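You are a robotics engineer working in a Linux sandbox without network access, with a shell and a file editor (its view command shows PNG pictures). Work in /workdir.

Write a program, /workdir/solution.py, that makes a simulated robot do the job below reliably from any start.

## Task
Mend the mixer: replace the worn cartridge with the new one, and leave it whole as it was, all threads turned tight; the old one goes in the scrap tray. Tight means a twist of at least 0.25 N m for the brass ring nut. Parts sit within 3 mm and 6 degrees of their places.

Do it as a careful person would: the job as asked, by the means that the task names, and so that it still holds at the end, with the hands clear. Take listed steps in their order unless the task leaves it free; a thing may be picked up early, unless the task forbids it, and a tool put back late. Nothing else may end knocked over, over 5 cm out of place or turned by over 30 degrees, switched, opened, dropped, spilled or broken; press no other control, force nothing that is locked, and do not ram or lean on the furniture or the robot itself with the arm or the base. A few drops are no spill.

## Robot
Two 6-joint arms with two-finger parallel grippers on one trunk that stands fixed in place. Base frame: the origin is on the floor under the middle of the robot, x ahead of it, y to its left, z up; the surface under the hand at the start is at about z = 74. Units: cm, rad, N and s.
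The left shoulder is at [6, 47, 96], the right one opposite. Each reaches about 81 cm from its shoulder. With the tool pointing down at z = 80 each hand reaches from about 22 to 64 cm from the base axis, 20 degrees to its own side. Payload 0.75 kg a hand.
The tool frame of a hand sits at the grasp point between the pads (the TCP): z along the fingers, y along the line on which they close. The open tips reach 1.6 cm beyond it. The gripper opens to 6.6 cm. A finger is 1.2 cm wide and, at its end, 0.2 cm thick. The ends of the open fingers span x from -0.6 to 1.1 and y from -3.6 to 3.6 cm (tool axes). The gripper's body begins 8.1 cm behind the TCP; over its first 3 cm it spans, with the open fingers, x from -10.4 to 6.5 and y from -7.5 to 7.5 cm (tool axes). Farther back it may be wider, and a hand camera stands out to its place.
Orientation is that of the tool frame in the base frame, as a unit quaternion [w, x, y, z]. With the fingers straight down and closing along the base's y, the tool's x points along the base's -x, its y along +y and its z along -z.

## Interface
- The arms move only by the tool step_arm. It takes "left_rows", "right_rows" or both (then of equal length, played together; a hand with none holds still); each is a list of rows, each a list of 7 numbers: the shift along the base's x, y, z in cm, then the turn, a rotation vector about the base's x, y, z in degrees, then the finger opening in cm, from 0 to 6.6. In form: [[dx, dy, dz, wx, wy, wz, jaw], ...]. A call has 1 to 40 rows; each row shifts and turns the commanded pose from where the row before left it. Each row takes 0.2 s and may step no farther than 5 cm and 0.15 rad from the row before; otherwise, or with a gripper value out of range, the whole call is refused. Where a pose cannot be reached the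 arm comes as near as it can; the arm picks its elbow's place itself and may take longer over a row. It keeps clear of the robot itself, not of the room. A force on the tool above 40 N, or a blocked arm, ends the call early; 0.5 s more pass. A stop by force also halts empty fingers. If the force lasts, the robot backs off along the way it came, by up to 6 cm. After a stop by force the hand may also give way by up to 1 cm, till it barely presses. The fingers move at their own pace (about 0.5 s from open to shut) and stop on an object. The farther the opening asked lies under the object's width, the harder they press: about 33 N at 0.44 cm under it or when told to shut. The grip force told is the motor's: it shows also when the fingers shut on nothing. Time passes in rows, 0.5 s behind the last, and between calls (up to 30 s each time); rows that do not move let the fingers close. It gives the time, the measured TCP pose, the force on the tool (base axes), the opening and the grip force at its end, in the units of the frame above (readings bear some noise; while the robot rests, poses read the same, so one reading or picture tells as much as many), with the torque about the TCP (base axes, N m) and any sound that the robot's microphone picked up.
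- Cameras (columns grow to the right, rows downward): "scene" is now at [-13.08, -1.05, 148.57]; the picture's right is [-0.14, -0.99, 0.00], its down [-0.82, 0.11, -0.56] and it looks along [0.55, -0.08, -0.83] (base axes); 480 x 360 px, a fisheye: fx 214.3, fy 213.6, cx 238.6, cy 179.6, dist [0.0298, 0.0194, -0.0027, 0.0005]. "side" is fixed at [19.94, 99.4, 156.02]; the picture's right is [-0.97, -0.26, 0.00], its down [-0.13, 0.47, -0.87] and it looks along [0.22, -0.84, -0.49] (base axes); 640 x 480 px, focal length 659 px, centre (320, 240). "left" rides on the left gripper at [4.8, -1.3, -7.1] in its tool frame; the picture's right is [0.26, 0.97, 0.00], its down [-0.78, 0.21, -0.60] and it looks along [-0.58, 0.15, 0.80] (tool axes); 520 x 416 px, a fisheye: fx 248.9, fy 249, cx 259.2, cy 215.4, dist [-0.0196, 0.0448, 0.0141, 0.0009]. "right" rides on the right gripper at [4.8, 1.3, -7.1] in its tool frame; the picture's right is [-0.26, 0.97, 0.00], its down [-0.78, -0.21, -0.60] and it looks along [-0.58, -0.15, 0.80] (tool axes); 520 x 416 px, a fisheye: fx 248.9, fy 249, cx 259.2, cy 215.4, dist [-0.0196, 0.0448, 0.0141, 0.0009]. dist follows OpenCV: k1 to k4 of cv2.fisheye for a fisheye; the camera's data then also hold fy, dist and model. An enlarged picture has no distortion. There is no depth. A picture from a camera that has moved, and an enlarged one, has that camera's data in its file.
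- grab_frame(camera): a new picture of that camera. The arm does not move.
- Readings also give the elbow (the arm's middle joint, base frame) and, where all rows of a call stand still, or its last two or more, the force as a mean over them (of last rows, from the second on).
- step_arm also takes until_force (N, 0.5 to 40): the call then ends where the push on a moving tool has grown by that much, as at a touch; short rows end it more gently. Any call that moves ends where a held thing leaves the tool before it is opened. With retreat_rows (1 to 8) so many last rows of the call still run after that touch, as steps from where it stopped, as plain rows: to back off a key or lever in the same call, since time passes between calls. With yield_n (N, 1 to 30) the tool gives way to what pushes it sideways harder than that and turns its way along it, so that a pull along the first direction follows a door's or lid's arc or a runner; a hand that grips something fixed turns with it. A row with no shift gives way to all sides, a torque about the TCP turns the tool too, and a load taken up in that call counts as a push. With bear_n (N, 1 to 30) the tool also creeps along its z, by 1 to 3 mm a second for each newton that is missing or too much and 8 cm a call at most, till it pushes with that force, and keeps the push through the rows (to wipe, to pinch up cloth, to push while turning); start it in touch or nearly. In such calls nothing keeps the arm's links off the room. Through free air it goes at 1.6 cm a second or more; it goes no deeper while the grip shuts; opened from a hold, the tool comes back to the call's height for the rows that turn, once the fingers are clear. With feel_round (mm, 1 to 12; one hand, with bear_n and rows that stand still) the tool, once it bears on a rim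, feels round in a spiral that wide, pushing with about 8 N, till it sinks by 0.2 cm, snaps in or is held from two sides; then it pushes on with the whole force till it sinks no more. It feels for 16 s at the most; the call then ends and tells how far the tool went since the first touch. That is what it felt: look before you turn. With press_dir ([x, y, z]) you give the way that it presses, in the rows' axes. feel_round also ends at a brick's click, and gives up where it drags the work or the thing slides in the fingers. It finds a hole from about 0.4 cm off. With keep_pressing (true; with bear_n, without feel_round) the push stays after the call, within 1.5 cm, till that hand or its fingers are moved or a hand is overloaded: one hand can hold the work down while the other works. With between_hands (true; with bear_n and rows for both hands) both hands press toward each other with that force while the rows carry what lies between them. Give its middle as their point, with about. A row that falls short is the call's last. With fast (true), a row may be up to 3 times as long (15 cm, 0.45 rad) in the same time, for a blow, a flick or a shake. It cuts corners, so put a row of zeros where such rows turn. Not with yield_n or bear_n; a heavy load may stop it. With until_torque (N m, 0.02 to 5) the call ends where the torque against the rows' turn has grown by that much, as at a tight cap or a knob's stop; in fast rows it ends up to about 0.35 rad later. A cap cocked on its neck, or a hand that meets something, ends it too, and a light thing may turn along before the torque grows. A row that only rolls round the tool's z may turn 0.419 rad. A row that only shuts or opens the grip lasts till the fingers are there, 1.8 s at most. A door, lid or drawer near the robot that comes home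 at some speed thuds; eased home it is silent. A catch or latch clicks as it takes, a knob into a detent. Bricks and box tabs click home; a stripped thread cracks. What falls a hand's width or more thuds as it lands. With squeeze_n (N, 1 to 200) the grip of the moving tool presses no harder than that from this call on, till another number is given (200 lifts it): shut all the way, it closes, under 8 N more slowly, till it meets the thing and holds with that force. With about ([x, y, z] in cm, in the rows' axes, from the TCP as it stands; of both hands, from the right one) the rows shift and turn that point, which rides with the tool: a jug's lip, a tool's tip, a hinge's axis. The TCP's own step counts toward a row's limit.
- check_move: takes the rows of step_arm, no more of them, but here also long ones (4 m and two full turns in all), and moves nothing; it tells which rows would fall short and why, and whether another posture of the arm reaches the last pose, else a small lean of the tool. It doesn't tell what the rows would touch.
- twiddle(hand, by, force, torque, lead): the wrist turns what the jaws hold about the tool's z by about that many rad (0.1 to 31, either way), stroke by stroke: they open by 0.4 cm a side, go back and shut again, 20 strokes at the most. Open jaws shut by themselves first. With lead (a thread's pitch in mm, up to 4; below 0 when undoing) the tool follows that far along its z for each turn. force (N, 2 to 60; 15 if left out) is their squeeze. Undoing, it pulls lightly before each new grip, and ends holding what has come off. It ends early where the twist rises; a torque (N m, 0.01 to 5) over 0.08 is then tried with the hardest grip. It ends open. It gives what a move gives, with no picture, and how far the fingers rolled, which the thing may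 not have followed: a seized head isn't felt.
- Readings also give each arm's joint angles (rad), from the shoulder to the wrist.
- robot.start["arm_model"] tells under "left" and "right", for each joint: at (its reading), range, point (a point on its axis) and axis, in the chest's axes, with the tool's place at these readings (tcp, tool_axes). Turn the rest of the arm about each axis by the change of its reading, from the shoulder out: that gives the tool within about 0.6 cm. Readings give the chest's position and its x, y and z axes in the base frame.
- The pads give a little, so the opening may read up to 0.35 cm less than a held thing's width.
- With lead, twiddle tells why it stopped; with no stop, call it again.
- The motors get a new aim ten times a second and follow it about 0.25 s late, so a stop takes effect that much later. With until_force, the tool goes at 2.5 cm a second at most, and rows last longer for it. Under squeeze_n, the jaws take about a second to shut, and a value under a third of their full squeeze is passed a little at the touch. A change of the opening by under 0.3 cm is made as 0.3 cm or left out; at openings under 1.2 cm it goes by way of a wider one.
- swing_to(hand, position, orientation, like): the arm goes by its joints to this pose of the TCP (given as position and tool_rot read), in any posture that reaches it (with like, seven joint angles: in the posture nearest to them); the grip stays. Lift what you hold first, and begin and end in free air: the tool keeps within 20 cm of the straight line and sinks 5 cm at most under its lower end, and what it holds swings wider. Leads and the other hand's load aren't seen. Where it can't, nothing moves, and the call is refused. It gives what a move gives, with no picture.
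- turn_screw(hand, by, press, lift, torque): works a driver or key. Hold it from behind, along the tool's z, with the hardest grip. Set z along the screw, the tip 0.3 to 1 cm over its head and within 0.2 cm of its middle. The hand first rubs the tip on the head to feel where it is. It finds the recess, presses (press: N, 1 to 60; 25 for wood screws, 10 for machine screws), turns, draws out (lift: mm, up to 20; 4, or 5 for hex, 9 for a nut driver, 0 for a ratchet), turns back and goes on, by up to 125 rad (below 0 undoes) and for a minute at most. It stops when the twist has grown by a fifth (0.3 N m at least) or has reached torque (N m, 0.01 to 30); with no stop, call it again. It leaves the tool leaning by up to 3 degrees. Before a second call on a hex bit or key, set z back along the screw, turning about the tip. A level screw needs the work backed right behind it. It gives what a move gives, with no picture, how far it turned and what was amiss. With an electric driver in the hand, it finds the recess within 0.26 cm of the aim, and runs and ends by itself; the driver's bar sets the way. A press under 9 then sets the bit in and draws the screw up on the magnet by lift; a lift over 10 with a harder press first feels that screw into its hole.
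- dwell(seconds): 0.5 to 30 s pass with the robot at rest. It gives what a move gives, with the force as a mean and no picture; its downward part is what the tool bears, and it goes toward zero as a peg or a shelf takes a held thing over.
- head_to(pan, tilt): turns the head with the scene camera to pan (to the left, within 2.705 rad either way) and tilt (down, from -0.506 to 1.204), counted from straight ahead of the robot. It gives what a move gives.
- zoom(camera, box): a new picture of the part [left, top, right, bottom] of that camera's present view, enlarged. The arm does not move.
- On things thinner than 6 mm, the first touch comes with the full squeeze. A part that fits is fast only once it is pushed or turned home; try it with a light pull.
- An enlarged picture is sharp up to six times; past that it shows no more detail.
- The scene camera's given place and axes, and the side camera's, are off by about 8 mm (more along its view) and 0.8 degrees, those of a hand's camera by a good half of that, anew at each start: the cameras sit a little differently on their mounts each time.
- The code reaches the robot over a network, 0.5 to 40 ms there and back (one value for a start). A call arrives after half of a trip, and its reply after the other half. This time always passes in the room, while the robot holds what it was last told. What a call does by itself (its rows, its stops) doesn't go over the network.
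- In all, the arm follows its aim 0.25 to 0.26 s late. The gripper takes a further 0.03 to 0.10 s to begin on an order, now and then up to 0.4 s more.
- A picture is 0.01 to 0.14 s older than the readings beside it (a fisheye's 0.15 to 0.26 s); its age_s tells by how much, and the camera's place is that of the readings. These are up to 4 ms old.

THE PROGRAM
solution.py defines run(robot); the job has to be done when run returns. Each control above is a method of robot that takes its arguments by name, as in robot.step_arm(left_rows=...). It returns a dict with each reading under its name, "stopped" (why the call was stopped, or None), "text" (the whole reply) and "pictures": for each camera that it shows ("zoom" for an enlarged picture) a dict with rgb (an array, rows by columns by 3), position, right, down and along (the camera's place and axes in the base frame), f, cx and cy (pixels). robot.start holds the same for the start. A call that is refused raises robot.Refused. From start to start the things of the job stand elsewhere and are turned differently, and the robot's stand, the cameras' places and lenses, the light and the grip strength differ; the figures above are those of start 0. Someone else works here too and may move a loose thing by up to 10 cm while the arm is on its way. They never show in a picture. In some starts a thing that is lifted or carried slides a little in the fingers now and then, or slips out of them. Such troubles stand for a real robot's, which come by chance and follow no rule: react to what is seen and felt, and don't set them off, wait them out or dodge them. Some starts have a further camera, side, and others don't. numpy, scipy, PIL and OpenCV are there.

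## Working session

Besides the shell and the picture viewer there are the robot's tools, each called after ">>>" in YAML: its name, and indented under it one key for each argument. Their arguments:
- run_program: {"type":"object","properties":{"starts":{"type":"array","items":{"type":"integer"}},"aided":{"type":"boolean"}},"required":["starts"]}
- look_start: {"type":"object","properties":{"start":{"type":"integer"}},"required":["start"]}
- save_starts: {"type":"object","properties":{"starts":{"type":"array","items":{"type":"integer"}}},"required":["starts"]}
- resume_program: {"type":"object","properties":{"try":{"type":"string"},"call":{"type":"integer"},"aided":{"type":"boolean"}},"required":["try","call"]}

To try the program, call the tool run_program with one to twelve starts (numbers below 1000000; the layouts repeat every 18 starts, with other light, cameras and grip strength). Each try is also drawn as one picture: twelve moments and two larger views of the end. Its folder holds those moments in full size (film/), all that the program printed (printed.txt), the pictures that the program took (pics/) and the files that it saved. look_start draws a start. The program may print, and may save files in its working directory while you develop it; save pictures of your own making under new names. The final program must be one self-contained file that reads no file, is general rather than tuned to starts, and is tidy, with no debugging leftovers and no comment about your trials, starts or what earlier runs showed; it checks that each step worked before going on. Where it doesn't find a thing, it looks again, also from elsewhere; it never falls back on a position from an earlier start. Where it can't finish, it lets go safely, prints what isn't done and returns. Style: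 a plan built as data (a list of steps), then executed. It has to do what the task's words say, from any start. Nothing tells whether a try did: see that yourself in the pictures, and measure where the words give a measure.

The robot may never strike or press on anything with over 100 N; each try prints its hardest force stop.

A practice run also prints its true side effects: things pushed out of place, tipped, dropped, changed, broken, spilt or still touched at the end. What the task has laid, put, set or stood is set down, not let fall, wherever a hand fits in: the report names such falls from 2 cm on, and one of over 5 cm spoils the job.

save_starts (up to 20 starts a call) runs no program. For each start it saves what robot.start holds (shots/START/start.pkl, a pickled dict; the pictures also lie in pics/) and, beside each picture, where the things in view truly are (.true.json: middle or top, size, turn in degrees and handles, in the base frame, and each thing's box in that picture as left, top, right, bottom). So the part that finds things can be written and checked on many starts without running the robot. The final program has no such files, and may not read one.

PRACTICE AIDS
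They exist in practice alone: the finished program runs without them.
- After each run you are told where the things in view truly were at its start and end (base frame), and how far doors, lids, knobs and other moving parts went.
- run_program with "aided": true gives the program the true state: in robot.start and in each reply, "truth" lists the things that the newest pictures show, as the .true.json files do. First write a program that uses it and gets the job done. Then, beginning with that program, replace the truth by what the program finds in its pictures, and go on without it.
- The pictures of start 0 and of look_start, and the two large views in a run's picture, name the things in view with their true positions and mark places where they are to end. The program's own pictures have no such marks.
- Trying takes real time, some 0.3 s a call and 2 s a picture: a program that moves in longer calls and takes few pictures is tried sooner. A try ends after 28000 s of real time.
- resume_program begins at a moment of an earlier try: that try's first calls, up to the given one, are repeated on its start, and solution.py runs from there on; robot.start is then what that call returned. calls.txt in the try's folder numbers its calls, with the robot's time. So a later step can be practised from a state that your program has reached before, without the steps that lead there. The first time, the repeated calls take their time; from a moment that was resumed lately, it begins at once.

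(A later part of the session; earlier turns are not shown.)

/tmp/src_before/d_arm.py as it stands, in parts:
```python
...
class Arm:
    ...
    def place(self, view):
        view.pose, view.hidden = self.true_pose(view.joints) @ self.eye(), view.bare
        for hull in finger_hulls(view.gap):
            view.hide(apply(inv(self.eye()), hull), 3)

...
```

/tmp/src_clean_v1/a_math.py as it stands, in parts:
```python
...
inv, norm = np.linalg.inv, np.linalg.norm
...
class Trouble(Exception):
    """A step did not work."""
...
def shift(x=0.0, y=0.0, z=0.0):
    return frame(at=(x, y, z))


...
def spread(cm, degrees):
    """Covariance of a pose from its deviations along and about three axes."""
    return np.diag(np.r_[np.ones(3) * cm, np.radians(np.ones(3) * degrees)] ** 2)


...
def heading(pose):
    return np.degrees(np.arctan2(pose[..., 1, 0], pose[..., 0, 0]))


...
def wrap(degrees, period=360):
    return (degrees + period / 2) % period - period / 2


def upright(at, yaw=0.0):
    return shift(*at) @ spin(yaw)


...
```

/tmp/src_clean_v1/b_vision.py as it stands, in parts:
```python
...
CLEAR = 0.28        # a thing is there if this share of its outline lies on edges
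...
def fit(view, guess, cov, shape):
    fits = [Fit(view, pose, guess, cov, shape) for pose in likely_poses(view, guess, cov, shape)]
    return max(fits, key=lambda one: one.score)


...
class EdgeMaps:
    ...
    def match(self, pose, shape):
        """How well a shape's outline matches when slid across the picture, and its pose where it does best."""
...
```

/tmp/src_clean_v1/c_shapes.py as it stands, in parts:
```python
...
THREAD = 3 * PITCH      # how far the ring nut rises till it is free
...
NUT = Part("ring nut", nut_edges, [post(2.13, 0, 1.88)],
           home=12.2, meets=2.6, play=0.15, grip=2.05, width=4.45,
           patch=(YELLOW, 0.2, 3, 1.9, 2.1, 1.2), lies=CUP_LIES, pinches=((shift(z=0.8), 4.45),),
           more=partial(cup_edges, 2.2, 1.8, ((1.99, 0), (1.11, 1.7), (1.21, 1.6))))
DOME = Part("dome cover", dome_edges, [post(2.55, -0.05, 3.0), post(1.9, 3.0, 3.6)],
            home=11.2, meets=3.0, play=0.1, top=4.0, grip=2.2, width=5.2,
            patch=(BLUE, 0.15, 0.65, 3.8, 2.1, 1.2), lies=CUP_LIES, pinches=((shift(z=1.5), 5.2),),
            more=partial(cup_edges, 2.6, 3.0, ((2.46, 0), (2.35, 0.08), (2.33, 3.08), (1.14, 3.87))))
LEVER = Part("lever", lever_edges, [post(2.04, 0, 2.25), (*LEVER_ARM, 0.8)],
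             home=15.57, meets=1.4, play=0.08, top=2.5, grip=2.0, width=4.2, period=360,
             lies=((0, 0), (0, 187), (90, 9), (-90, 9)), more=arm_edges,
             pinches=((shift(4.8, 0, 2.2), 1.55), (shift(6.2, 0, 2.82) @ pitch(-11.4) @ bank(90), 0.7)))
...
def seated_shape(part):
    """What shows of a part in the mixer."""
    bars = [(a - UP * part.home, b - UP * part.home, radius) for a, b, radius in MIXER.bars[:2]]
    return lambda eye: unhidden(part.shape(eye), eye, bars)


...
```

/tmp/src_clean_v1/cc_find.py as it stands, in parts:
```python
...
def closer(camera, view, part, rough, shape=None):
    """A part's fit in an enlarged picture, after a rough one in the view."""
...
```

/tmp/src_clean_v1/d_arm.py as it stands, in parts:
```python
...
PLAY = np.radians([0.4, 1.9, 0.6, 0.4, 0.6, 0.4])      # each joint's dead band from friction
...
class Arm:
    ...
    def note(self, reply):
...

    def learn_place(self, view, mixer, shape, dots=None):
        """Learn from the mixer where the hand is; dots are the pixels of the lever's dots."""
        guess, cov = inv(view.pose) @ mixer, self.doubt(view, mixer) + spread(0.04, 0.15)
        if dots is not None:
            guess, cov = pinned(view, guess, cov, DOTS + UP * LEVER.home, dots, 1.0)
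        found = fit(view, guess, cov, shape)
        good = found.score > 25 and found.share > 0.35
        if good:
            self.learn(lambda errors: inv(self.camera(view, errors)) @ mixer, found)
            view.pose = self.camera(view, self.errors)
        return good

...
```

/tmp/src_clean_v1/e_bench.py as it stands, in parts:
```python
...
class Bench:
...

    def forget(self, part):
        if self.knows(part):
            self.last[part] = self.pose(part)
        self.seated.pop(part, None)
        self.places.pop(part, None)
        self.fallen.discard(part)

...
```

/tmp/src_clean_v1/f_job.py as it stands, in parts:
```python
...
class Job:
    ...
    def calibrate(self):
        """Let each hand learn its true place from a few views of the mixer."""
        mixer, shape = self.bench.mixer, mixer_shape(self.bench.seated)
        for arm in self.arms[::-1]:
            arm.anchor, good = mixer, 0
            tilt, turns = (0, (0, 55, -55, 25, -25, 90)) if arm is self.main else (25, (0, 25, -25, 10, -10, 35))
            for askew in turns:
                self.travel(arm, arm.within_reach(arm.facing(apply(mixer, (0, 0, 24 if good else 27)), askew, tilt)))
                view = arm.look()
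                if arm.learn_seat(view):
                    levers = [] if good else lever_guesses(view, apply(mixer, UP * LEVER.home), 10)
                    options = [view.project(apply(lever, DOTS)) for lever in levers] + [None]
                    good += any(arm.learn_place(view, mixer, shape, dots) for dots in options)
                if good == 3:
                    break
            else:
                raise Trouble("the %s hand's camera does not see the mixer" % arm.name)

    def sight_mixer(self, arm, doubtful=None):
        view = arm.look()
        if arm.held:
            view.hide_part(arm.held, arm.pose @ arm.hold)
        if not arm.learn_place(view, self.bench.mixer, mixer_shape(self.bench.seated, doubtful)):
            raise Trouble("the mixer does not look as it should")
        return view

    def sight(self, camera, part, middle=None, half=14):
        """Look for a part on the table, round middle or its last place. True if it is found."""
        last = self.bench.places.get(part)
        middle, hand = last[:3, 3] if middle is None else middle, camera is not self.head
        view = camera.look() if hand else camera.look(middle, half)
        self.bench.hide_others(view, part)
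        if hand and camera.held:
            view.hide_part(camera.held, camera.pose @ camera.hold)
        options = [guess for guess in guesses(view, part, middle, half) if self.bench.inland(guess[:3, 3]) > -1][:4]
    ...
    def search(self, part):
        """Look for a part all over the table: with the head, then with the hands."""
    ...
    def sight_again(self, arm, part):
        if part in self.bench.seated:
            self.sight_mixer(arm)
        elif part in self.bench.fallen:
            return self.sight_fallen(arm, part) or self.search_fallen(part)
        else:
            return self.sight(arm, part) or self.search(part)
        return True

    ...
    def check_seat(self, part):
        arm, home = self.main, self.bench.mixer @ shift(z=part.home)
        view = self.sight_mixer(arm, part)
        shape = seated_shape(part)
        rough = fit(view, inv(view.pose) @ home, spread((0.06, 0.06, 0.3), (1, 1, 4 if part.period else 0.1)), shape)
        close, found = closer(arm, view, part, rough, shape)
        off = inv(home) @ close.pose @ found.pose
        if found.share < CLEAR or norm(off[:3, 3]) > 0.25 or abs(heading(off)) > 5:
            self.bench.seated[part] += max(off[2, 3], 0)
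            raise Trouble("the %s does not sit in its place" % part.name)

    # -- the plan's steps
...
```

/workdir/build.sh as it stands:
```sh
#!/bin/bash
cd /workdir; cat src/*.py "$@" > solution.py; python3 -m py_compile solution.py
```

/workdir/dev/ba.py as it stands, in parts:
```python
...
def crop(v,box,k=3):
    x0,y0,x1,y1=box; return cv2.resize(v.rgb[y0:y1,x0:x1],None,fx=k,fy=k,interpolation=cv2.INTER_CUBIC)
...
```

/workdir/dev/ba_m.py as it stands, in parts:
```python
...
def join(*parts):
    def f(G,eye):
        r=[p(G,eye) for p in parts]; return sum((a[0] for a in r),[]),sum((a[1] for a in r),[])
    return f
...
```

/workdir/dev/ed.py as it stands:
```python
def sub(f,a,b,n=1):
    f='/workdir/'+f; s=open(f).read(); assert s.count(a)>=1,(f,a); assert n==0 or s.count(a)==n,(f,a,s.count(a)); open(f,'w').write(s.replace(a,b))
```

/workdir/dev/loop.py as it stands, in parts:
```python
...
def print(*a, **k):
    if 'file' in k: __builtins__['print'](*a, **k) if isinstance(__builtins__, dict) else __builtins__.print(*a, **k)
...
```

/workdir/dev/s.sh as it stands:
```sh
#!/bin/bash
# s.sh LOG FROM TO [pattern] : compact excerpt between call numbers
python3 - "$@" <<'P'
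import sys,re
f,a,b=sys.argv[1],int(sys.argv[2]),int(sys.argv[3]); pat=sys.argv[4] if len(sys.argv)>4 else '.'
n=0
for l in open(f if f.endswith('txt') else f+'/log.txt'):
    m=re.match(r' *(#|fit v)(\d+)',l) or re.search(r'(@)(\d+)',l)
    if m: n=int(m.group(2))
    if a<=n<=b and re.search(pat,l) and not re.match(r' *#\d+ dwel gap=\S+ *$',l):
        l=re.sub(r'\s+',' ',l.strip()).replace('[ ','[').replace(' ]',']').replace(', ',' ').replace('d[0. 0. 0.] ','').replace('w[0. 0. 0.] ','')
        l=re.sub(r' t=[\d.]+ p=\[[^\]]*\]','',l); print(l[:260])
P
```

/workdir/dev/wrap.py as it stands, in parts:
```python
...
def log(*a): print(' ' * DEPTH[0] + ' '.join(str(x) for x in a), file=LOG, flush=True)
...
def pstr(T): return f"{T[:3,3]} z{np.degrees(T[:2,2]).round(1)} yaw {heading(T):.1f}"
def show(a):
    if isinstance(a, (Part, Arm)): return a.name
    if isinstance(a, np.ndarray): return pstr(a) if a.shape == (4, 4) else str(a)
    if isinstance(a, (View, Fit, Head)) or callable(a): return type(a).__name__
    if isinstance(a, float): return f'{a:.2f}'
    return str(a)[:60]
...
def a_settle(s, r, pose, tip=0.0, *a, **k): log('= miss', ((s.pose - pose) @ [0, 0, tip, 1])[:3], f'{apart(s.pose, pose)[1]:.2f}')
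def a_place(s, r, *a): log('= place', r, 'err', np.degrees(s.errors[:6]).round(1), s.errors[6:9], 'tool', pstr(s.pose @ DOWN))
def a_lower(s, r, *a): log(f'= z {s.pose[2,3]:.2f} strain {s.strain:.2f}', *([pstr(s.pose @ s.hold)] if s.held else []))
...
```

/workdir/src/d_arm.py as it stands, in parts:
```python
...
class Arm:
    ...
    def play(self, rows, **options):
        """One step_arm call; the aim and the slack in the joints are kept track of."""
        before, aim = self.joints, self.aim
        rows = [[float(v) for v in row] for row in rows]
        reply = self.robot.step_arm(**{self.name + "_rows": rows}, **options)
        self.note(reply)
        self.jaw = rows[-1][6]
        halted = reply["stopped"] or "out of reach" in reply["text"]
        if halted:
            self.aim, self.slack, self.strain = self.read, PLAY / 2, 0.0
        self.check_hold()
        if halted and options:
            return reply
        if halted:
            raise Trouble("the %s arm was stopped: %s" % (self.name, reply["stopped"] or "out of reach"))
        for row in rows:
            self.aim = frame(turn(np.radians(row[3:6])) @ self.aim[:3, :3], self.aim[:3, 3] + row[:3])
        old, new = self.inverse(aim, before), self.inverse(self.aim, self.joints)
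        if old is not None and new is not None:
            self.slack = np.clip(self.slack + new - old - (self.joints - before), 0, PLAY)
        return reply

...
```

>>> run_program:
  starts: [300,301,302,303,304,305,306,307,308,309,310,311]

```text
start 300: the program ran to its end; ended at 1021 s after 630 calls; force stops 0; side effects: none; picture: runs/057_start300/film.png
truly, at the start (base frame, cm): new cartridge middle [49.9, -7.1, 77.4], turned 0.0 degrees; dome cover middle [42.0, -22.0, 87.2], turned -125.0 degrees; mixer lever middle [44.6, -23.8, 91.4], turned -125.0 degrees; scrap tray top [35.3, 11.3, 74.4], turned -78.0 degrees; scrap tray middle [35.3, 11.3, 75.2], turned -78.0 degrees
truly, at the end (base frame, cm): new cartridge middle [42.0, -22.0, 87.6], turned 55.0 degrees; dome cover middle [42.0, -22.0, 87.2], turned -124.0 degrees; mixer lever middle [44.6, -23.8, 91.4], turned -125.0 degrees; worn cartridge middle [35.0, 11.4, 77.8], turned -75.0 degrees; scrap tray top [35.3, 11.3, 74.4], turned -78.0 degrees
The mixer is mended.

start 301: the program ran to its end; ended at 993 s after 608 calls; force stops 0; side effects: none; picture: runs/057_start301/film.png
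truly, at the start (base frame, cm): new cartridge middle [34.7, 1.6, 77.4], turned -159.0 degrees; dome cover middle [42.0, -12.0, 87.2], turned -125.0 degrees; mixer lever middle [44.6, -13.8, 91.4], turned -125.0 degrees; scrap tray top [32.7, 18.7, 74.4], turned -94.0 degrees; scrap tray middle [32.7, 18.7, 75.2], turned -94.0 degrees; fork grid middle [63.5, -40.5, 75.3], turned 0.0 degrees
truly, at the end (base frame, cm): new cartridge middle [42.0, -12.0, 87.6], turned -125.0 degrees; brass ring nut middle [42.0, -12.0, 87.2], turned 46.0 degrees; dome cover middle [42.0, -12.0, 87.2], turned -126.0 degrees; mixer lever middle [44.6, -13.9, 91.4], turned -126.0 degrees; worn cartridge middle [33.3, 18.4, 77.8], turned -61.0 degrees; scrap tray top [32.7, 18.7, 74.4], turned -94.0 degrees; scrap tray middle [32.7, 18.7, 75.2], turned -94.0 degrees
The mixer is mended.

start 302: the program ran to its end; ended at 849 s after 543 calls; force stops 0; side effects: none; picture: runs/057_start302/film.png
truly, at the start (base frame, cm): new cartridge middle [35.8, -7.9, 77.4], turned 76.0 degrees; dome cover middle [42.0, -22.0, 87.2], turned -125.0 degrees; mixer lever middle [44.6, -23.8, 91.4], turned -125.0 degrees; scrap tray top [34.2, 3.1, 74.4], turned 106.0 degrees; scrap tray middle [34.2, 3.1, 75.2], turned 106.0 degrees; tap leaflet middle [63.6, -3.7, 87.3], turned -94.0 degrees; fork grid middle [63.5, -50.5, 75.3], turned 0.0 degrees
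truly, at the end (base frame, cm): new cartridge middle [42.0, -22.0, 87.6], turned 55.0 degrees; dome cover middle [42.0, -22.0, 87.2], turned -123.0 degrees; mixer lever middle [44.6, -23.8, 91.4], turned -124.0 degrees; worn cartridge middle [34.3, 3.2, 77.8], turned -90.0 degrees; scrap tray top [34.2, 3.1, 74.4], turned 106.0 degrees; ring burr middle [56.0, 54.5, 75.0], turned -90.0 degrees
The mixer is mended.

start 303: the program ran to its end; ended at 1012 s after 628 calls; force stops 0; side effects: none; picture: runs/057_start303/film.png
truly, at the start (base frame, cm): new cartridge middle [47.9, 7.1, 77.4], turned -83.0 degrees; dome cover middle [47.0, -17.0, 87.2], turned -125.0 degrees; mixer lever middle [49.6, -18.8, 91.4], turned -125.0 degrees; scrap tray top [51.9, 19.5, 74.4], turned 119.0 degrees; scrap tray middle [51.9, 19.5, 75.2], turned 119.0 degrees
truly, at the end (base frame, cm): new cartridge middle [47.0, -17.0, 87.6], turned -125.0 degrees; dome cover middle [47.0, -17.0, 87.2], turned -122.0 degrees; mixer lever middle [49.6, -18.9, 91.4], turned -125.0 degrees; worn cartridge middle [52.2, 19.5, 77.8], turned -75.0 degrees; scrap tray top [51.9, 19.5, 74.4], turned 119.0 degrees
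The mixer is mended.

start 304: the program ran to its end; ended at 380 s after 205 calls; force stops 0; side effects: none; picture: runs/057_start304/film.png
truly, at the start (base frame, cm): new cartridge middle [52.3, -4.3, 77.4], turned 48.0 degrees; dome cover middle [47.0, -17.0, 87.2], turned -125.0 degrees; mixer lever middle [49.6, -18.8, 91.4], turned -125.0 degrees; scrap tray top [52.3, 10.7, 74.4], turned -129.0 degrees; scrap tray middle [52.3, 10.7, 75.2], turned -129.0 degrees
truly, at the end (base frame, cm): new cartridge middle [52.3, -4.3, 77.4], turned 48.0 degrees; brass ring nut middle [47.2, -16.9, 88.3], turned 55.0 degrees; dome cover middle [35.5, -10.4, 76.0], turned -106.0 degrees; mixer lever middle [42.8, -0.9, 75.9], turned -46.0 degrees; scrap tray top [52.3, 10.7, 74.4], turned -129.0 degrees
take the ring nut off: the mixer does not look as it should
take the ring nut off: the mixer does not look as it should
take the ring nut off: the mixer does not look as it should
take the ring nut off: the mixer does not look as it should
take the ring nut off: the mixer does not look as it should
take the ring nut off: the mixer does not look as it should
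Not done: take the ring nut off; put the worn cartridge in the scrap tray; put the new cartridge in; screw the ring nut on; press the dome cover on; press the lever on

start 305: the program ran to its end; ended at 1496 s after 883 calls; force stops 0; side effects: none; picture: runs/057_start305/film.png
truly, at the start (base frame, cm): new cartridge middle [29.0, -8.5, 77.4], turned 59.0 degrees; dome cover middle [42.0, -12.0, 87.2], turned -125.0 degrees; mixer lever middle [44.6, -13.8, 91.4], turned -125.0 degrees; scrap tray top [43.9, 7.4, 74.4], turned 71.0 degrees; scrap tray middle [43.9, 7.4, 75.2], turned 71.0 degrees
truly, at the end (base frame, cm): new cartridge middle [42.0, -12.0, 87.6], turned 55.0 degrees; brass ring nut middle [42.0, -12.0, 87.2], turned 42.0 degrees; dome cover middle [42.0, -12.0, 87.2], turned -118.0 degrees; mixer lever middle [44.6, -13.9, 91.4], turned -125.0 degrees; worn cartridge middle [45.0, 6.8, 77.8], turned 135.0 degrees; scrap tray top [44.7, 6.9, 74.4], turned 65.0 degrees
put the worn cartridge in the scrap tray: the worn cartridge slipped out of the hand
put the worn cartridge in the scrap tray: the worn cartridge slipped out of the hand
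The mixer is mended.

start 306: the program ran to its end; ended at 800 s after 531 calls; force stops 0; side effects: none; picture: runs/057_start306/film.png
truly, at the start (base frame, cm): new cartridge middle [54.9, -2.7, 77.4], turned 103.0 degrees; dome cover middle [42.0, -17.0, 87.2], turned -125.0 degrees; mixer lever middle [44.6, -18.8, 91.4], turned -125.0 degrees; scrap tray top [35.1, -5.5, 74.4], turned -173.0 degrees; scrap tray middle [35.1, -5.5, 75.2], turned -173.0 degrees
truly, at the end (base frame, cm): new cartridge middle [42.0, -17.0, 87.6], turned 54.0 degrees; dome cover middle [42.0, -17.0, 87.2], turned -135.0 degrees; mixer lever middle [44.7, -18.8, 91.4], turned -124.0 degrees; worn cartridge middle [35.4, -5.5, 77.8], turned -119.0 degrees; scrap tray top [35.1, -5.5, 74.4], turned -173.0 degrees
The mixer is mended.

start 307: the program ran to its end; ended at 968 s after 613 calls; force stops 0; side effects: none; picture: runs/057_start307/film.png
truly, at the start (base frame, cm): new cartridge middle [39.6, 12.3, 77.4], turned 63.0 degrees; dome cover middle [37.0, -7.0, 87.2], turned -125.0 degrees; mixer lever middle [39.6, -8.8, 91.4], turned -125.0 degrees; scrap tray top [44.2, 25.9, 74.4], turned -67.0 degrees; scrap tray middle [44.2, 25.9, 75.2], turned -67.0 degrees
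truly, at the end (base frame, cm): new cartridge middle [37.0, -7.0, 87.6], turned 55.0 degrees; brass ring nut middle [37.0, -7.0, 87.2], turned 50.0 degrees; dome cover middle [37.0, -7.0, 87.2], turned -126.0 degrees; mixer lever middle [39.6, -8.9, 91.4], turned -125.0 degrees; worn cartridge middle [44.3, 25.6, 77.8], turned -30.0 degrees; scrap tray top [44.2, 25.9, 74.4], turned -67.0 degrees; scrap tray middle [44.2, 25.9, 75.2], turned -67.0 degrees; fork grid middle [58.5, -48.0, 75.3], turned 0.0 degrees; fork grid middle [58.5, -35.5, 75.3], turned 0.0 degrees
The mixer is mended.

start 308: the program ran to its end; ended at 1110 s after 668 calls; force stops 0; side effects: none; picture: runs/057_start308/film.png
truly, at the start (base frame, cm): new cartridge middle [37.5, 15.6, 77.4], turned 39.0 degrees; dome cover middle [42.0, -7.0, 87.2], turned -125.0 degrees; mixer lever middle [44.6, -8.8, 91.4], turned -125.0 degrees; scrap tray top [51.9, 14.5, 74.4], turned 75.0 degrees; scrap tray middle [51.9, 14.5, 75.2], turned 75.0 degrees
truly, at the end (base frame, cm): new cartridge middle [42.0, -7.0, 87.6], turned 55.0 degrees; brass ring nut middle [42.0, -7.0, 87.2], turned -22.0 degrees; dome cover middle [42.0, -7.0, 87.2], turned -123.0 degrees; mixer lever middle [44.6, -8.8, 91.4], turned -125.0 degrees; worn cartridge middle [52.4, 14.6, 77.8], turned -90.0 degrees; scrap tray top [51.9, 14.5, 74.4], turned 75.0 degrees
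The mixer is mended.

start 309: the program ran to its end; ended at 1007 s after 615 calls; force stops 0; side effects: none; picture: runs/057_start309/film.png
truly, at the start (base frame, cm): new cartridge middle [39.1, 6.5, 77.4], turned -81.0 degrees; dome cover middle [47.0, -12.0, 87.2], turned -125.0 degrees; mixer lever middle [49.6, -13.8, 91.4], turned -125.0 degrees; scrap tray top [55.6, 17.9, 74.4], turned 94.0 degrees; scrap tray middle [55.6, 17.9, 75.2], turned 94.0 degrees
truly, at the end (base frame, cm): new cartridge middle [47.0, -12.0, 87.6], turned -125.0 degrees; brass ring nut middle [47.0, -12.0, 87.2], turned -31.0 degrees; dome cover middle [47.0, -12.0, 87.2], turned -126.0 degrees; mixer lever middle [49.6, -13.9, 91.4], turned -126.0 degrees; worn cartridge middle [56.2, 17.9, 77.8], turned -74.0 degrees; scrap tray top [55.6, 17.8, 74.4], turned 94.0 degrees
The mixer is mended.

start 310: the program ran to its end; ended at 931 s after 598 calls; force stops 0; side effects: none; picture: runs/057_start310/film.png
truly, at the start (base frame, cm): new cartridge middle [33.8, 0.0, 77.4], turned -139.0 degrees; dome cover middle [42.0, -12.0, 87.2], turned -125.0 degrees; mixer lever middle [44.6, -13.8, 91.4], turned -125.0 degrees; scrap tray top [48.1, 7.8, 74.4], turned -122.0 degrees; scrap tray middle [48.1, 7.8, 75.2], turned -122.0 degrees
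truly, at the end (base frame, cm): new cartridge middle [42.0, -12.0, 87.6], turned -127.0 degrees; brass ring nut middle [42.0, -12.0, 87.2], turned 71.0 degrees; dome cover middle [42.0, -12.0, 87.2], turned -127.0 degrees; mixer lever middle [44.7, -13.8, 91.4], turned -124.0 degrees; worn cartridge middle [48.2, 7.7, 77.8], turned -30.0 degrees; scrap tray top [48.1, 7.8, 74.4], turned -122.0 degrees
The mixer is mended.

start 311: the program ran to its end; ended at 938 s after 599 calls; force stops 0; side effects: none; picture: runs/057_start311/film.png
truly, at the start (base frame, cm): new cartridge middle [32.0, 11.2, 77.4], turned -74.0 degrees; dome cover middle [37.0, -7.0, 87.2], turned -125.0 degrees; mixer lever middle [39.6, -8.8, 91.4], turned -125.0 degrees; scrap tray top [45.5, 16.5, 74.4], turned 46.0 degrees; scrap tray middle [45.5, 16.5, 75.2], turned 46.0 degrees
truly, at the end (base frame, cm): new cartridge middle [37.0, -7.0, 87.6], turned -124.0 degrees; brass ring nut middle [37.0, -7.0, 87.2], turned 56.0 degrees; dome cover middle [37.0, -7.0, 87.2], turned -123.0 degrees; mixer lever middle [39.6, -8.9, 91.4], turned -126.0 degrees; worn cartridge middle [45.9, 16.7, 77.8], turned -30.0 degrees; scrap tray top [45.5, 16.5, 74.4], turned 46.0 degrees
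The mixer is mended.
```

```bash
cd /workdir; ./build.sh dev/wrap.py; python3 - <<'E'
import glob
from PIL import Image
import numpy as np
fs=sorted(glob.glob('/workdir/runs/057_start304/pics/*_right.png')); print([f[-14:-10] for f in fs])
ims=[Image.open(f).convert('RGB').crop((150,40,410,300)).resize((390,390),Image.LANCZOS) for f in (fs[-8],fs[-7],fs[-6])]
Image.fromarray(np.hstack([np.array(i) for i in ims])).save('/tmp/m.png')
E
```

```text
['/000', '/034', '/038', '/042', '/046', '/061', '/075', '/084', '/097', '/102', '/111', '/120', '/135', '/141', '/149', '/206', '/212', '/219', '/227', '/232', '/238']
```

View /tmp/m.png

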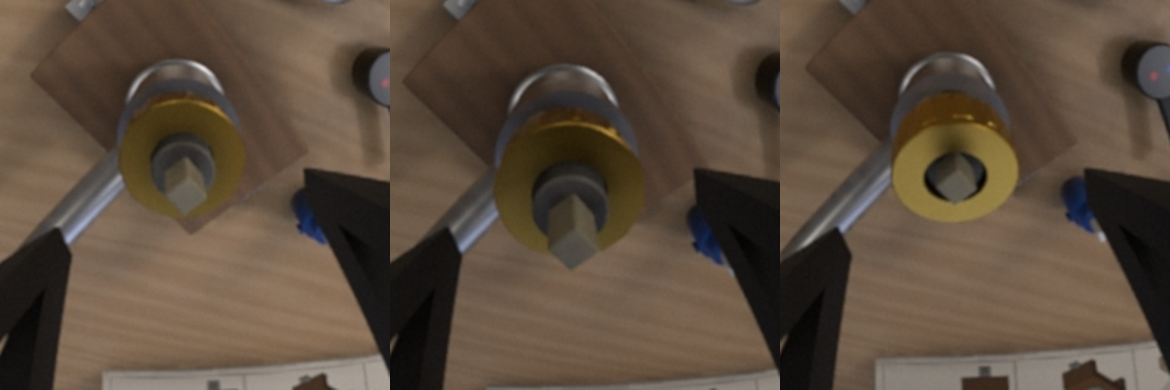

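>>> run_program:
  starts: [304,305]
  aided: true

```text
start 304: the program ran to its end; ended at 1091 s after 631 calls; force stops 0; side effects: none; picture: runs/058_start304/film.png
truly, at the start (base frame, cm): new cartridge middle [52.3, -4.3, 77.4], turned 48.0 degrees; dome cover middle [47.0, -17.0, 87.2], turned -125.0 degrees; mixer lever middle [49.6, -18.8, 91.4], turned -125.0 degrees; scrap tray top [52.3, 10.7, 74.4], turned -129.0 degrees; scrap tray middle [52.3, 10.7, 75.2], turned -129.0 degrees
truly, at the end (base frame, cm): new cartridge middle [47.0, -17.0, 87.6], turned 55.0 degrees; dome cover middle [47.0, -17.0, 87.2], turned -125.0 degrees; mixer lever middle [49.6, -18.9, 91.4], turned -125.0 degrees; worn cartridge middle [51.6, 11.7, 77.8], turned -60.0 degrees; scrap tray top [52.3, 10.7, 74.4], turned -129.0 degrees
The mixer is mended.

start 305: the program ran to its end; ended at 904 s after 563 calls; force stops 0; side effects: none; picture: runs/058_start305/film.png
truly, at the start (base frame, cm): new cartridge middle [29.0, -8.5, 77.4], turned 59.0 degrees; dome cover middle [42.0, -12.0, 87.2], turned -125.0 degrees; mixer lever middle [44.6, -13.8, 91.4], turned -125.0 degrees; scrap tray top [43.9, 7.4, 74.4], turned 71.0 degrees; scrap tray middle [43.9, 7.4, 75.2], turned 71.0 degrees
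truly, at the end (base frame, cm): new cartridge middle [42.0, -12.0, 87.6], turned 55.0 degrees; brass ring nut middle [42.0, -12.0, 87.2], turned 45.0 degrees; dome cover middle [42.0, -12.0, 87.2], turned -127.0 degrees; mixer lever middle [44.6, -13.9, 91.4], turned -126.0 degrees; worn cartridge middle [44.1, 7.6, 77.8], turned -90.0 degrees; scrap tray top [43.9, 7.4, 74.4], turned 71.0 degrees
The mixer is mended.
```

```bash
cd /workdir && python3 - <<'E'
exec(open('dev/ed.py').read())
sub('src/f_job.py', """    def sight(self, camera, part, middle=None, half=14):""", """    def sight_seated(self, arm, part, play):
        \"\"\"See how a part sits on the mixer, within play of its last place. Gives its pose from there, or None.\"\"\"
        view, pose, shape = self.sight_mixer(arm, part), self.bench.pose(part), seated_shape(part)
        close, found = closer(arm, view, part, fit(view, inv(view.pose) @ pose, play, shape), shape)
        if found.share < CLEAR:
            return None
        off = inv(pose) @ close.pose @ found.pose
        self.bench.seated[part] = max(self.bench.seated[part] + off[2, 3], part.home)
        return off

    def sight(self, camera, part, middle=None, half=14):""")
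sub('src/f_job.py', """        arm, home = self.main, self.bench.mixer @ shift(z=part.home)
        view = self.sight_mixer(arm, part)
        shape = seated_shape(part)
        rough = fit(view, inv(view.pose) @ home, spread((0.06, 0.06, 0.3), (1, 1, 4 if part.period else 0.1)), shape)
        close, found = closer(arm, view, part, rough, shape)
        off = inv(home) @ close.pose @ found.pose
        if found.share < CLEAR or norm(off[:3, 3]) > 0.25 or abs(heading(off)) > 5:
            self.bench.seated[part] += max(off[2, 3], 0)
            raise Trouble("the %s does not sit in its place" % part.name)
""", """        off = self.sight_seated(self.main, part, spread((0.06, 0.06, 0.3), (1, 1, 4 if part.period else 0.1)))
        if off is None or norm(off[:3, 3]) > 0.25 or abs(heading(off)) > 5:
            raise Trouble("the %s does not sit in its place" % part.name)
        self.bench.seated[part] = part.home
""")
sub('src/f_job.py', """        if part in self.bench.seated:
            self.sight_mixer(arm)
        elif part in self.bench.fallen:""", """        if self.bench.is_loose(part):
            self.sight_seated(arm, part, spread((0.1, 0.1, 0.4), (3, 3, 4 if part.period else 0.1)))
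        elif part in self.bench.seated:
            self.sight_mixer(arm)
        elif part in self.bench.fallen:""")
sub('src/e_bench.py', """    def forget(self, part):""", """    def is_loose(self, part):
        \"\"\"True if a part is on the mixer, but not home.\"\"\"
        return self.seated.get(part, 0) > part.home

    def forget(self, part):""")
E
grep -n "seated\[" src/*.py | cut -c1-150; grep "==== 6" runs/058_start304/log.txt; grep "= sight \(dome\|lever\)" runs/058_start304/log.txt | head -2 | cut -c1-130; awk '$1>=160 && $1<=182' runs/057_start304/calls.txt | tr '\n' ';' | sed 's/ s / /g; s/step_arm/S/g'
```

```text
src/e_bench.py:100:        return self.mixer @ shift(z=self.seated[part]) if part in self.seated else self.places[part]
src/e_bench.py:118:            self.seated[part] = pose[2, 3] - TABLE
src/f_job.py:104:        self.bench.seated[part] = max(self.bench.seated[part] + off[2, 3], part.home)
src/f_job.py:446:            seated[NUT] = min(seated[NUT] + PITCH * 2 * STROKE / 360, NUT.home + THREAD + 0.1)
src/f_job.py:447:            if seated[NUT] > NUT.home + THREAD + 0.05 and self.comes_up():
src/f_job.py:448:                seated[NUT] = NUT.home + THREAD
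src/f_job.py:468:                    seated[NUT] = NUT.home
src/f_job.py:472:                seated[NUT] = max(seated[NUT] - PITCH * 2 * STROKE / 360, NUT.home)
src/f_job.py:537:        self.bench.seated[part] = part.home
src/f_job.py:594:        self.bench.seated[part] = part.home + THREAD * (part is NUT)
==== 6 take the ring nut off @97 t=161.5
   = sight lever [39.42 -5.3  74.  ] z[0. 0.] yaw 45.1 <true#67 [41.2, -3.5, 75.9] foot 74.0 yaw 45.0 tilt 0>
   = sight dome cover [ 35.96 -26.8   74.  ] z[0. 0.] yaw 15.0 <true#97 [35.3, -27.3, 76.0] foot 74.0 yaw 15.0 tilt 0>
160 303.1 S;161 308.2 S;162 308.9 S;163 310.1 S;164 315.2 S;165 316.2 S;166 316.9 S;167 318.1 S;168 319.6 S;169 323.5 S;170 324.6 dwell;171 325.8 dwell;172 325.8 grab_frame;173 327.3 S;174 329.0 S;175 332.5 S;176 333.6 dwell;177 334.7 dwell;178 334.8 grab_frame;179 336.1 S;180 337.9 S;181 341.9 S;182 343.1 dwell;
```

```bash
cd /workdir && python3 - <<'E'
import re,glob,numpy as np,collections
D=collections.defaultdict(list)
for r in sorted(glob.glob('/workdir/runs/05[3468]_start*/log.txt')):
    step=0; L=open(r).read().split('\n')
    for a,b in zip(L,L[1:]):
        m=re.match(r'==== (\d+)',a)
        if m: step=int(m[1])
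        if 'mixer_shape' in a and '= place' in b and step>3:
            D[step].append((float(re.search(r' sh(\S+)',a)[1]),float(re.search(r' sc(\S+)',a)[1]),r[14:26]+a.split()[1]))
for k in sorted(D):
    v=sorted(D[k]); print(k,len(v),'median %.2f'%np.median([x[0] for x in v]),v[:3])
E
cat > /tmp/d1.py <<'E'

def hook(job, robot):
    for a in job.arms: a.note(robot.start); a.aim, a.slack = a.read, PLAY / 2
    b = job.bench; b.seated[NUT] = NUT.home + THREAD
    b.places[DOME] = upright((36, -10.2, 74), -16); b.places[LEVER] = upright((41, -2.8, 74), 44)
RESUME = ('/workdir/runs/058_start304/ck97.pkl', 8, hook)
E
./build.sh dev/wrap.py /tmp/d1.py
```

```text
4 82 median 0.60 [(0.45, 161.0, '056_start259v36'), (0.45, 162.0, '058_start304v39'), (0.46, 164.0, '053_start245v42')]
5 76 median 0.60 [(0.45, 104.0, '056_start267v84'), (0.45, 104.0, '058_start304v78'), (0.45, 117.0, '056_start259v74')]
6 152 median 0.60 [(0.37, 102.0, '058_start305v164'), (0.37, 110.0, '054_start236v167'), (0.38, 113.0, '054_start236v161')]
7 76 median 0.60 [(0.41, 128.0, '053_start245v197'), (0.44, 135.0, '056_start259v188'), (0.46, 132.0, '056_start258v201')]
8 134 median 0.65 [(0.45, 105.0, '053_start245v301'), (0.45, 131.0, '053_start245v326'), (0.46, 117.0, '058_start304v366')]
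9 184 median 0.62 [(0.45, 71.0, '053_start245v445'), (0.46, 151.0, '053_start245v373'), (0.48, 80.0, '056_start263v416')]
10 140 median 0.60 [(0.43, 59.0, '056_start258v559'), (0.44, 61.0, '056_start267v575'), (0.44, 77.0, '053_start245v499')]
11 186 median 0.55 [(0.42, 80.0, '058_start304v599'), (0.42, 84.0, '056_start259v486'), (0.42, 85.0, '056_start267v618')]
```

>>> resume_program:
  try: "057_start304"
  call: 169
  aided: true

```text
start 304: the program ran to its end; ended at 553 s after 137 calls; force stops 0; side effects: none; picture: runs/059_start304/film.png
truly, at the start (base frame, cm): new cartridge middle [52.3, -4.3, 77.4], turned 48.0 degrees; dome cover middle [47.0, -17.0, 87.2], turned -125.0 degrees; mixer lever middle [49.6, -18.8, 91.4], turned -125.0 degrees; scrap tray top [52.3, 10.7, 74.4], turned -129.0 degrees; scrap tray middle [52.3, 10.7, 75.2], turned -129.0 degrees
truly, at the end (base frame, cm): new cartridge middle [52.3, -4.3, 77.4], turned 48.0 degrees; brass ring nut middle [35.2, -27.3, 75.0], turned 105.0 degrees; dome cover middle [35.5, -10.4, 76.0], turned -106.0 degrees; mixer lever middle [42.8, -0.9, 75.9], turned -46.0 degrees; worn cartridge middle [51.5, 11.7, 77.8], turned -61.0 degrees; scrap tray top [52.3, 10.7, 74.4], turned -129.0 degrees; scrap tray middle [52.3, 10.7, 75.2], turned -129.0 degrees; tap leaflet middle [80.6, 5.5, 87.3], turned -74.0 degrees; dome nut middle [61.0, 52.0, 75.0], turned 90.0 degrees
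```

```bash
cd /workdir && dev/s.sh runs/059_start304 97 112 'sight_seated|ring nut n|mixer_shape' | cut -c1-120 | head -8; python3 - <<'E'
import re,glob,numpy as np,collections
D=collections.defaultdict(list)
for r in sorted(glob.glob('/workdir/runs/05[3468]_start*/log.txt')):
    L=open(r).read().split('\n'); fits=[]; ctx=''
    for l in L:
        if ' fit v' in ' '+l: fits.append((float(re.search(r' sh(\S+)',l)[1]),float(re.search(r' sc(\S+)',l)[1]),l.split()[1],l.split()[2])); 
        if 'finger_shape' in l: D['fingers'].append((fits[-1][0],r[14:26]))
        if 'seated_shape' in l and len(fits)>1 and fits[-2][3]=='seated_shape': D['seat'].append((round((fits[-1][0]+fits[-2][0])/2,2),r[14:26]+fits[-1][2]))
        m=re.search(r'> sight (\w*) ?(\w+)',l)
        if m: ctx='head' if 'Head' in l else 'hand'
        m=re.search(r'(= hold|= sight|unseen hold) (\w+ ?[a-z]*) (False)?',l)
        if m and len(fits)>1 and not m[3]:
            rough=[f for f in fits[-10:-1] if f[2]==fits[-2][2]]
            D[m[1][2:]+' '+(ctx if 'sight' in m[1] else '')+' '+m[2]].append((round((max(rough,key=lambda f:f[1])[0]+fits[-1][0])/2,2),r[14:26]+fits[-1][2]))
        if m and m[3]: D['NOT '+m[2]].append((0,r[14:26]))
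        if '= mixer' in l: D['head mixer'].append((fits[-1][0],r[14:26]))
for k in sorted(D):
    v=sorted(D[k]); print(k,len(v),'med %.2f'%np.median([x[0] for x in v]),' '.join('%.2f:%s'%(a,b.replace('_start','/')) for a,b in v[:3]))
E
```

```text
> sight_seated right ring nut [[0.01 0. 0. 0. 0. 0.]
fit v101 mixer_shape n165 sc69 sh0.42 wh0.42 d[-0. -0.05 0.02] [-0. 0.1 -0.1]
> sight_seated right ring nut [[0.01 0. 0. 0. 0. 0.]
fit v108 mixer_shape n159 sc74 sh0.47 wh0.46 d[-0.02 0.01 0.] [-0. 0.1 0.]Traceback (most recent call last):
  File "<stdin>", line 6, in <module>
ValueError: could not convert string to float: 'rap'
```

```bash
cd /workdir && grep -m4 "seated_shape" runs/059_start304/log.txt | cut -c1-120; cat > dev/margins.py <<'E'
import re,glob,sys,numpy as np,collections
D=collections.defaultdict(list)
for r in sorted(glob.glob('/workdir/runs/%s_start*/log.txt'%sys.argv[1])):
    L=open(r).read().split('\n'); fits=[]; ctx=''
    for l in L:
        if ' fit v' in ' '+l: fits.append((float(re.search(r' sh([\d.]+)',l)[1]),float(re.search(r' sc([-\d.]+)',l)[1]),l.split()[1],l.split()[2])); 
        if 'finger_shape' in l: D['fingers'].append((fits[-1][0],r[14:26]))
        if 'seated_shape' in l and len(fits)>1 and fits[-2][3]=='seated_shape': D['seat'].append((round((fits[-1][0]+fits[-2][0])/2,2),r[14:26]+fits[-1][2]))
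        m=re.search(r'> sight (\w*) ?(\w+)',l)
        if m: ctx='head' if 'Head' in l else 'hand'
        m=re.search(r'(= hold|= sight|unseen hold) (\w+ ?[a-z]*) (False)?',l)
        if m and len(fits)>1 and not m[3]:
            rough=[f for f in fits[-10:-1] if f[2]==fits[-2][2]]
            D[m[1][2:]+' '+(ctx if 'sight' in m[1] else '')+' '+m[2]].append((round((max(rough,key=lambda f:f[1])[0]+fits[-1][0])/2,2),r[14:26]+fits[-1][2]))
        if m and m[3]: D['NOT '+m[2]].append((0,r[14:26]))
        if '= mixer' in l: D['head mixer'].append((fits[-1][0],r[14:26]))
for k in sorted(D):
    v=sorted(D[k]); print(k,len(v),'med %.2f'%np.median([x[0] for x in v]),' '.join('%.2f:%s'%(a,b.replace('_start','/')) for a,b in v[:3]))
E
python3 dev/margins.py '05[3468]'
```

```text
      fit v101 seated_shape n156 sc58 sh0.40 wh0.39 d[0.04 0.07 0.57] [-6.2  4.9 -0. ]
      fit v102 seated_shape n156 sc88 sh0.63 wh0.61 d[-0.07 -0.12  0.13] [-6.5  3.  -0. ]
      fit v108 seated_shape n156 sc64 sh0.46 wh0.45 d[ 0.03  0.03 -0.11] [-10.6   6.1   0. ]
      fit v109 seated_shape n156 sc90 sh0.59 wh0.58 d[-0.07 -0.09  0.09] [-2.2  1.8 -0. ]
NOT dome cover 1 med 0.00 0.00:054/248
NOT new cartridge 9 med 0.00 0.00:053/235 0.00:053/236 0.00:053/239
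NOT scrap tray 26 med 0.00 0.00:053/235 0.00:053/236 0.00:053/237
fingers 228 med 0.90 0.73:053/243 0.73:054/251 0.75:056/261
head mixer 38 med 0.70 0.61:056/266 0.63:056/264 0.64:054/252
hold  dome cover 154 med 0.64 0.35:053/245v468 0.49:056/263v445 0.53:053/245v478
hold  lever 191 med 0.67 0.50:053/245v578 0.51:056/259v507 0.52:053/245v587
hold  new cartridge 177 med 0.62 0.46:053/245v298 0.47:053/245v302 0.48:056/258v316
hold  ring nut 146 med 0.65 0.49:053/245v180 0.49:056/259v305 0.49:056/259v314
hold  worn cartridge 99 med 0.62 0.45:053/245v215 0.48:053/235v256 0.53:053/235v243
seat 192 med 0.58 0.23:054/252v313 0.23:054/252v342 0.24:054/252v374
seen hold  ring nut 3 med 0.21 0.20:058/305v178 0.21:053/241v167 0.27:056/265v202
sight hand dome cover 112 med 0.65 0.58:058/304v97 0.59:053/245v101 0.59:053/245v451
sight hand lever 117 med 0.68 0.53:053/245v521 0.53:053/245v530 0.53:053/245v554
sight hand new cartridge 164 med 0.56 0.41:053/235v300 0.42:053/235v268 0.42:056/267v347
sight hand ring nut 116 med 0.67 0.47:053/245v193 0.49:053/245v333 0.52:053/245v343
sight hand scrap tray 55 med 0.84 0.52:054/254v283 0.57:054/254v274 0.58:054/254v294
sight hand worn cartridge 99 med 0.54 0.42:053/245v228 0.43:054/249v235 0.43:056/267v231
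sight head dome cover 1 med 0.61 0.61:054/248v406
sight head new cartridge 38 med 0.60 0.53:056/265v9 0.54:056/263v9 0.54:056/266v9
sight head scrap tray 38 med 0.80 0.48:053/240v11 0.48:053/245v12 0.55:053/243v11
```

```bash
cd /workdir && python3 - <<'E'
import re,glob,numpy as np
out=[]
for r in sorted(glob.glob('/workdir/runs/05[3468]_start*/log.txt')):
    L=open(r).read().split('\n')
    ks=[i for i,l in enumerate(L) if '> comes_up' in l]
    for k in ks:
        P=lambda l: np.array(eval(re.search(r' p=(\[[^\]]*\])',l)[1]))
        before=[l for l in L[k-6:k] if ' p=' in l][-1]; after=[l for l in L[k:k+8] if ' p=' in l][:2]
        d=P(after[0])-P(before); e=P(after[1])-P(before)
        sh=[re.search(r' sh([\d.]+)',l)[1] for l in L[k:k+30] if 'mixer_shape' in l][:1]
        out.append('%s up %.2f side %.2f back %.2f/%.2f %s'%(r[23:26],d[2],np.hypot(*d[:2]),e[2],np.hypot(*e[:2]),sh[0] if sh else ''))
for i in range(0,len(out),3): print(' | '.join(out[i:i+3]))
E
```

```text
234 up 0.86 side 0.06 back 0.17/0.25 0.63 | 235 up 0.90 side 0.09 back 0.30/0.13 0.68 | 237 up 0.90 side 0.01 back 0.27/0.24 0.65
238 up 0.41 side 0.25 back 0.16/0.09 0.65 | 239 up 0.60 side 0.04 back 0.22/0.16 0.72 | 240 up 0.55 side 0.03 back 0.29/0.17 0.64
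241 up 0.60 side 0.07 back 0.40/0.20 0.44 | 242 up 0.50 side 0.17 back 0.10/0.14 0.69 | 243 up 1.04 side 0.17 back 0.17/0.09 0.55
244 up 1.01 side 0.09 back 0.03/0.16 0.70 | 245 up 0.50 side 0.23 back 0.31/0.22 0.48 | 236 up 0.65 side 0.18 back 0.36/0.09 0.38
246 up 0.41 side 0.06 back 0.26/0.05 0.64 | 247 up 0.58 side 0.21 back 0.32/0.22 0.59 | 248 up 0.49 side 0.17 back 0.44/0.11 0.62
249 up 0.56 side 0.15 back 0.31/0.19 0.55 | 250 up 0.65 side 0.01 back 0.15/0.16 0.64 | 251 up 0.80 side 0.06 back 0.47/0.26 0.61
252 up 0.50 side 0.22 back 0.13/0.14 0.66 | 253 up 0.75 side 0.03 back 0.24/0.12 0.63 | 254 up 0.31 side 0.09 back -0.01/0.01 
254 up 0.21 side 0.08 back 0.24/0.06 0.64 | 254 up 0.44 side 0.08 back 0.23/0.04 0.64 | 255 up 0.65 side 0.11 back 0.28/0.17 0.60
256 up 0.50 side 0.07 back 0.34/0.27 0.65 | 257 up 0.59 side 0.06 back 0.30/0.26 0.70 | 258 up 0.66 side 0.02 back 0.24/0.18 0.56
259 up 0.52 side 0.03 back 0.51/0.24 0.56 | 260 up 0.55 side 0.20 back 0.51/0.22 0.68 | 261 up 0.66 side 0.03 back 0.42/0.22 0.56
262 up 0.68 side 0.22 back 0.58/0.25 0.43 | 263 up 0.58 side 0.16 back 0.21/0.26 0.57 | 264 up 0.47 side 0.11 back 0.08/0.05 0.64
265 up 0.69 side 0.16 back 0.38/0.22 0.47 | 266 up 0.35 side 0.23 back 0.40/0.05  | 266 up 0.78 side 0.17 back 0.26/0.17 0.55
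267 up 0.89 side 0.11 back 0.38/0.21 0.53 | 268 up 0.52 side 0.19 back 0.24/0.03 0.61 | 304 up 0.52 side 0.19 back 0.29/0.16 0.49
305 up 0.51 side 0.01 back 0.32/0.35 0.37
```

```bash
cd /workdir && python3 - <<'E'
exec(open('dev/ed.py').read())
sub('src/d_arm.py', "def learn_place(self, view, mixer, shape, dots=None):", "def learn_place(self, view, mixer, shape, dots=None, least=CLEAR):")
sub('src/d_arm.py', "good = found.score > 25 and found.share > 0.35", "good = found.score > 25 and found.share > least")
sub('src/f_job.py', "arm.learn_place(view, mixer, shape, dots) for dots in options)", "arm.learn_place(view, mixer, shape, dots, least=0.35) for dots in options)")
sub('dev/wrap.py', "def a_place(s, r, *a):", "def a_place(s, r, *a, **k):")
sub('dev/wrap.py', "pstr(a) if a.shape == (4, 4) else str(a)", "pstr(a) if a.shape == (4, 4) else '' if a.shape == (6, 6) else str(a)")
E
awk 'length>120{print FILENAME":"FNR": "length}' src/*.py; ./build.sh dev/wrap.py
```

```text
(no output)
```

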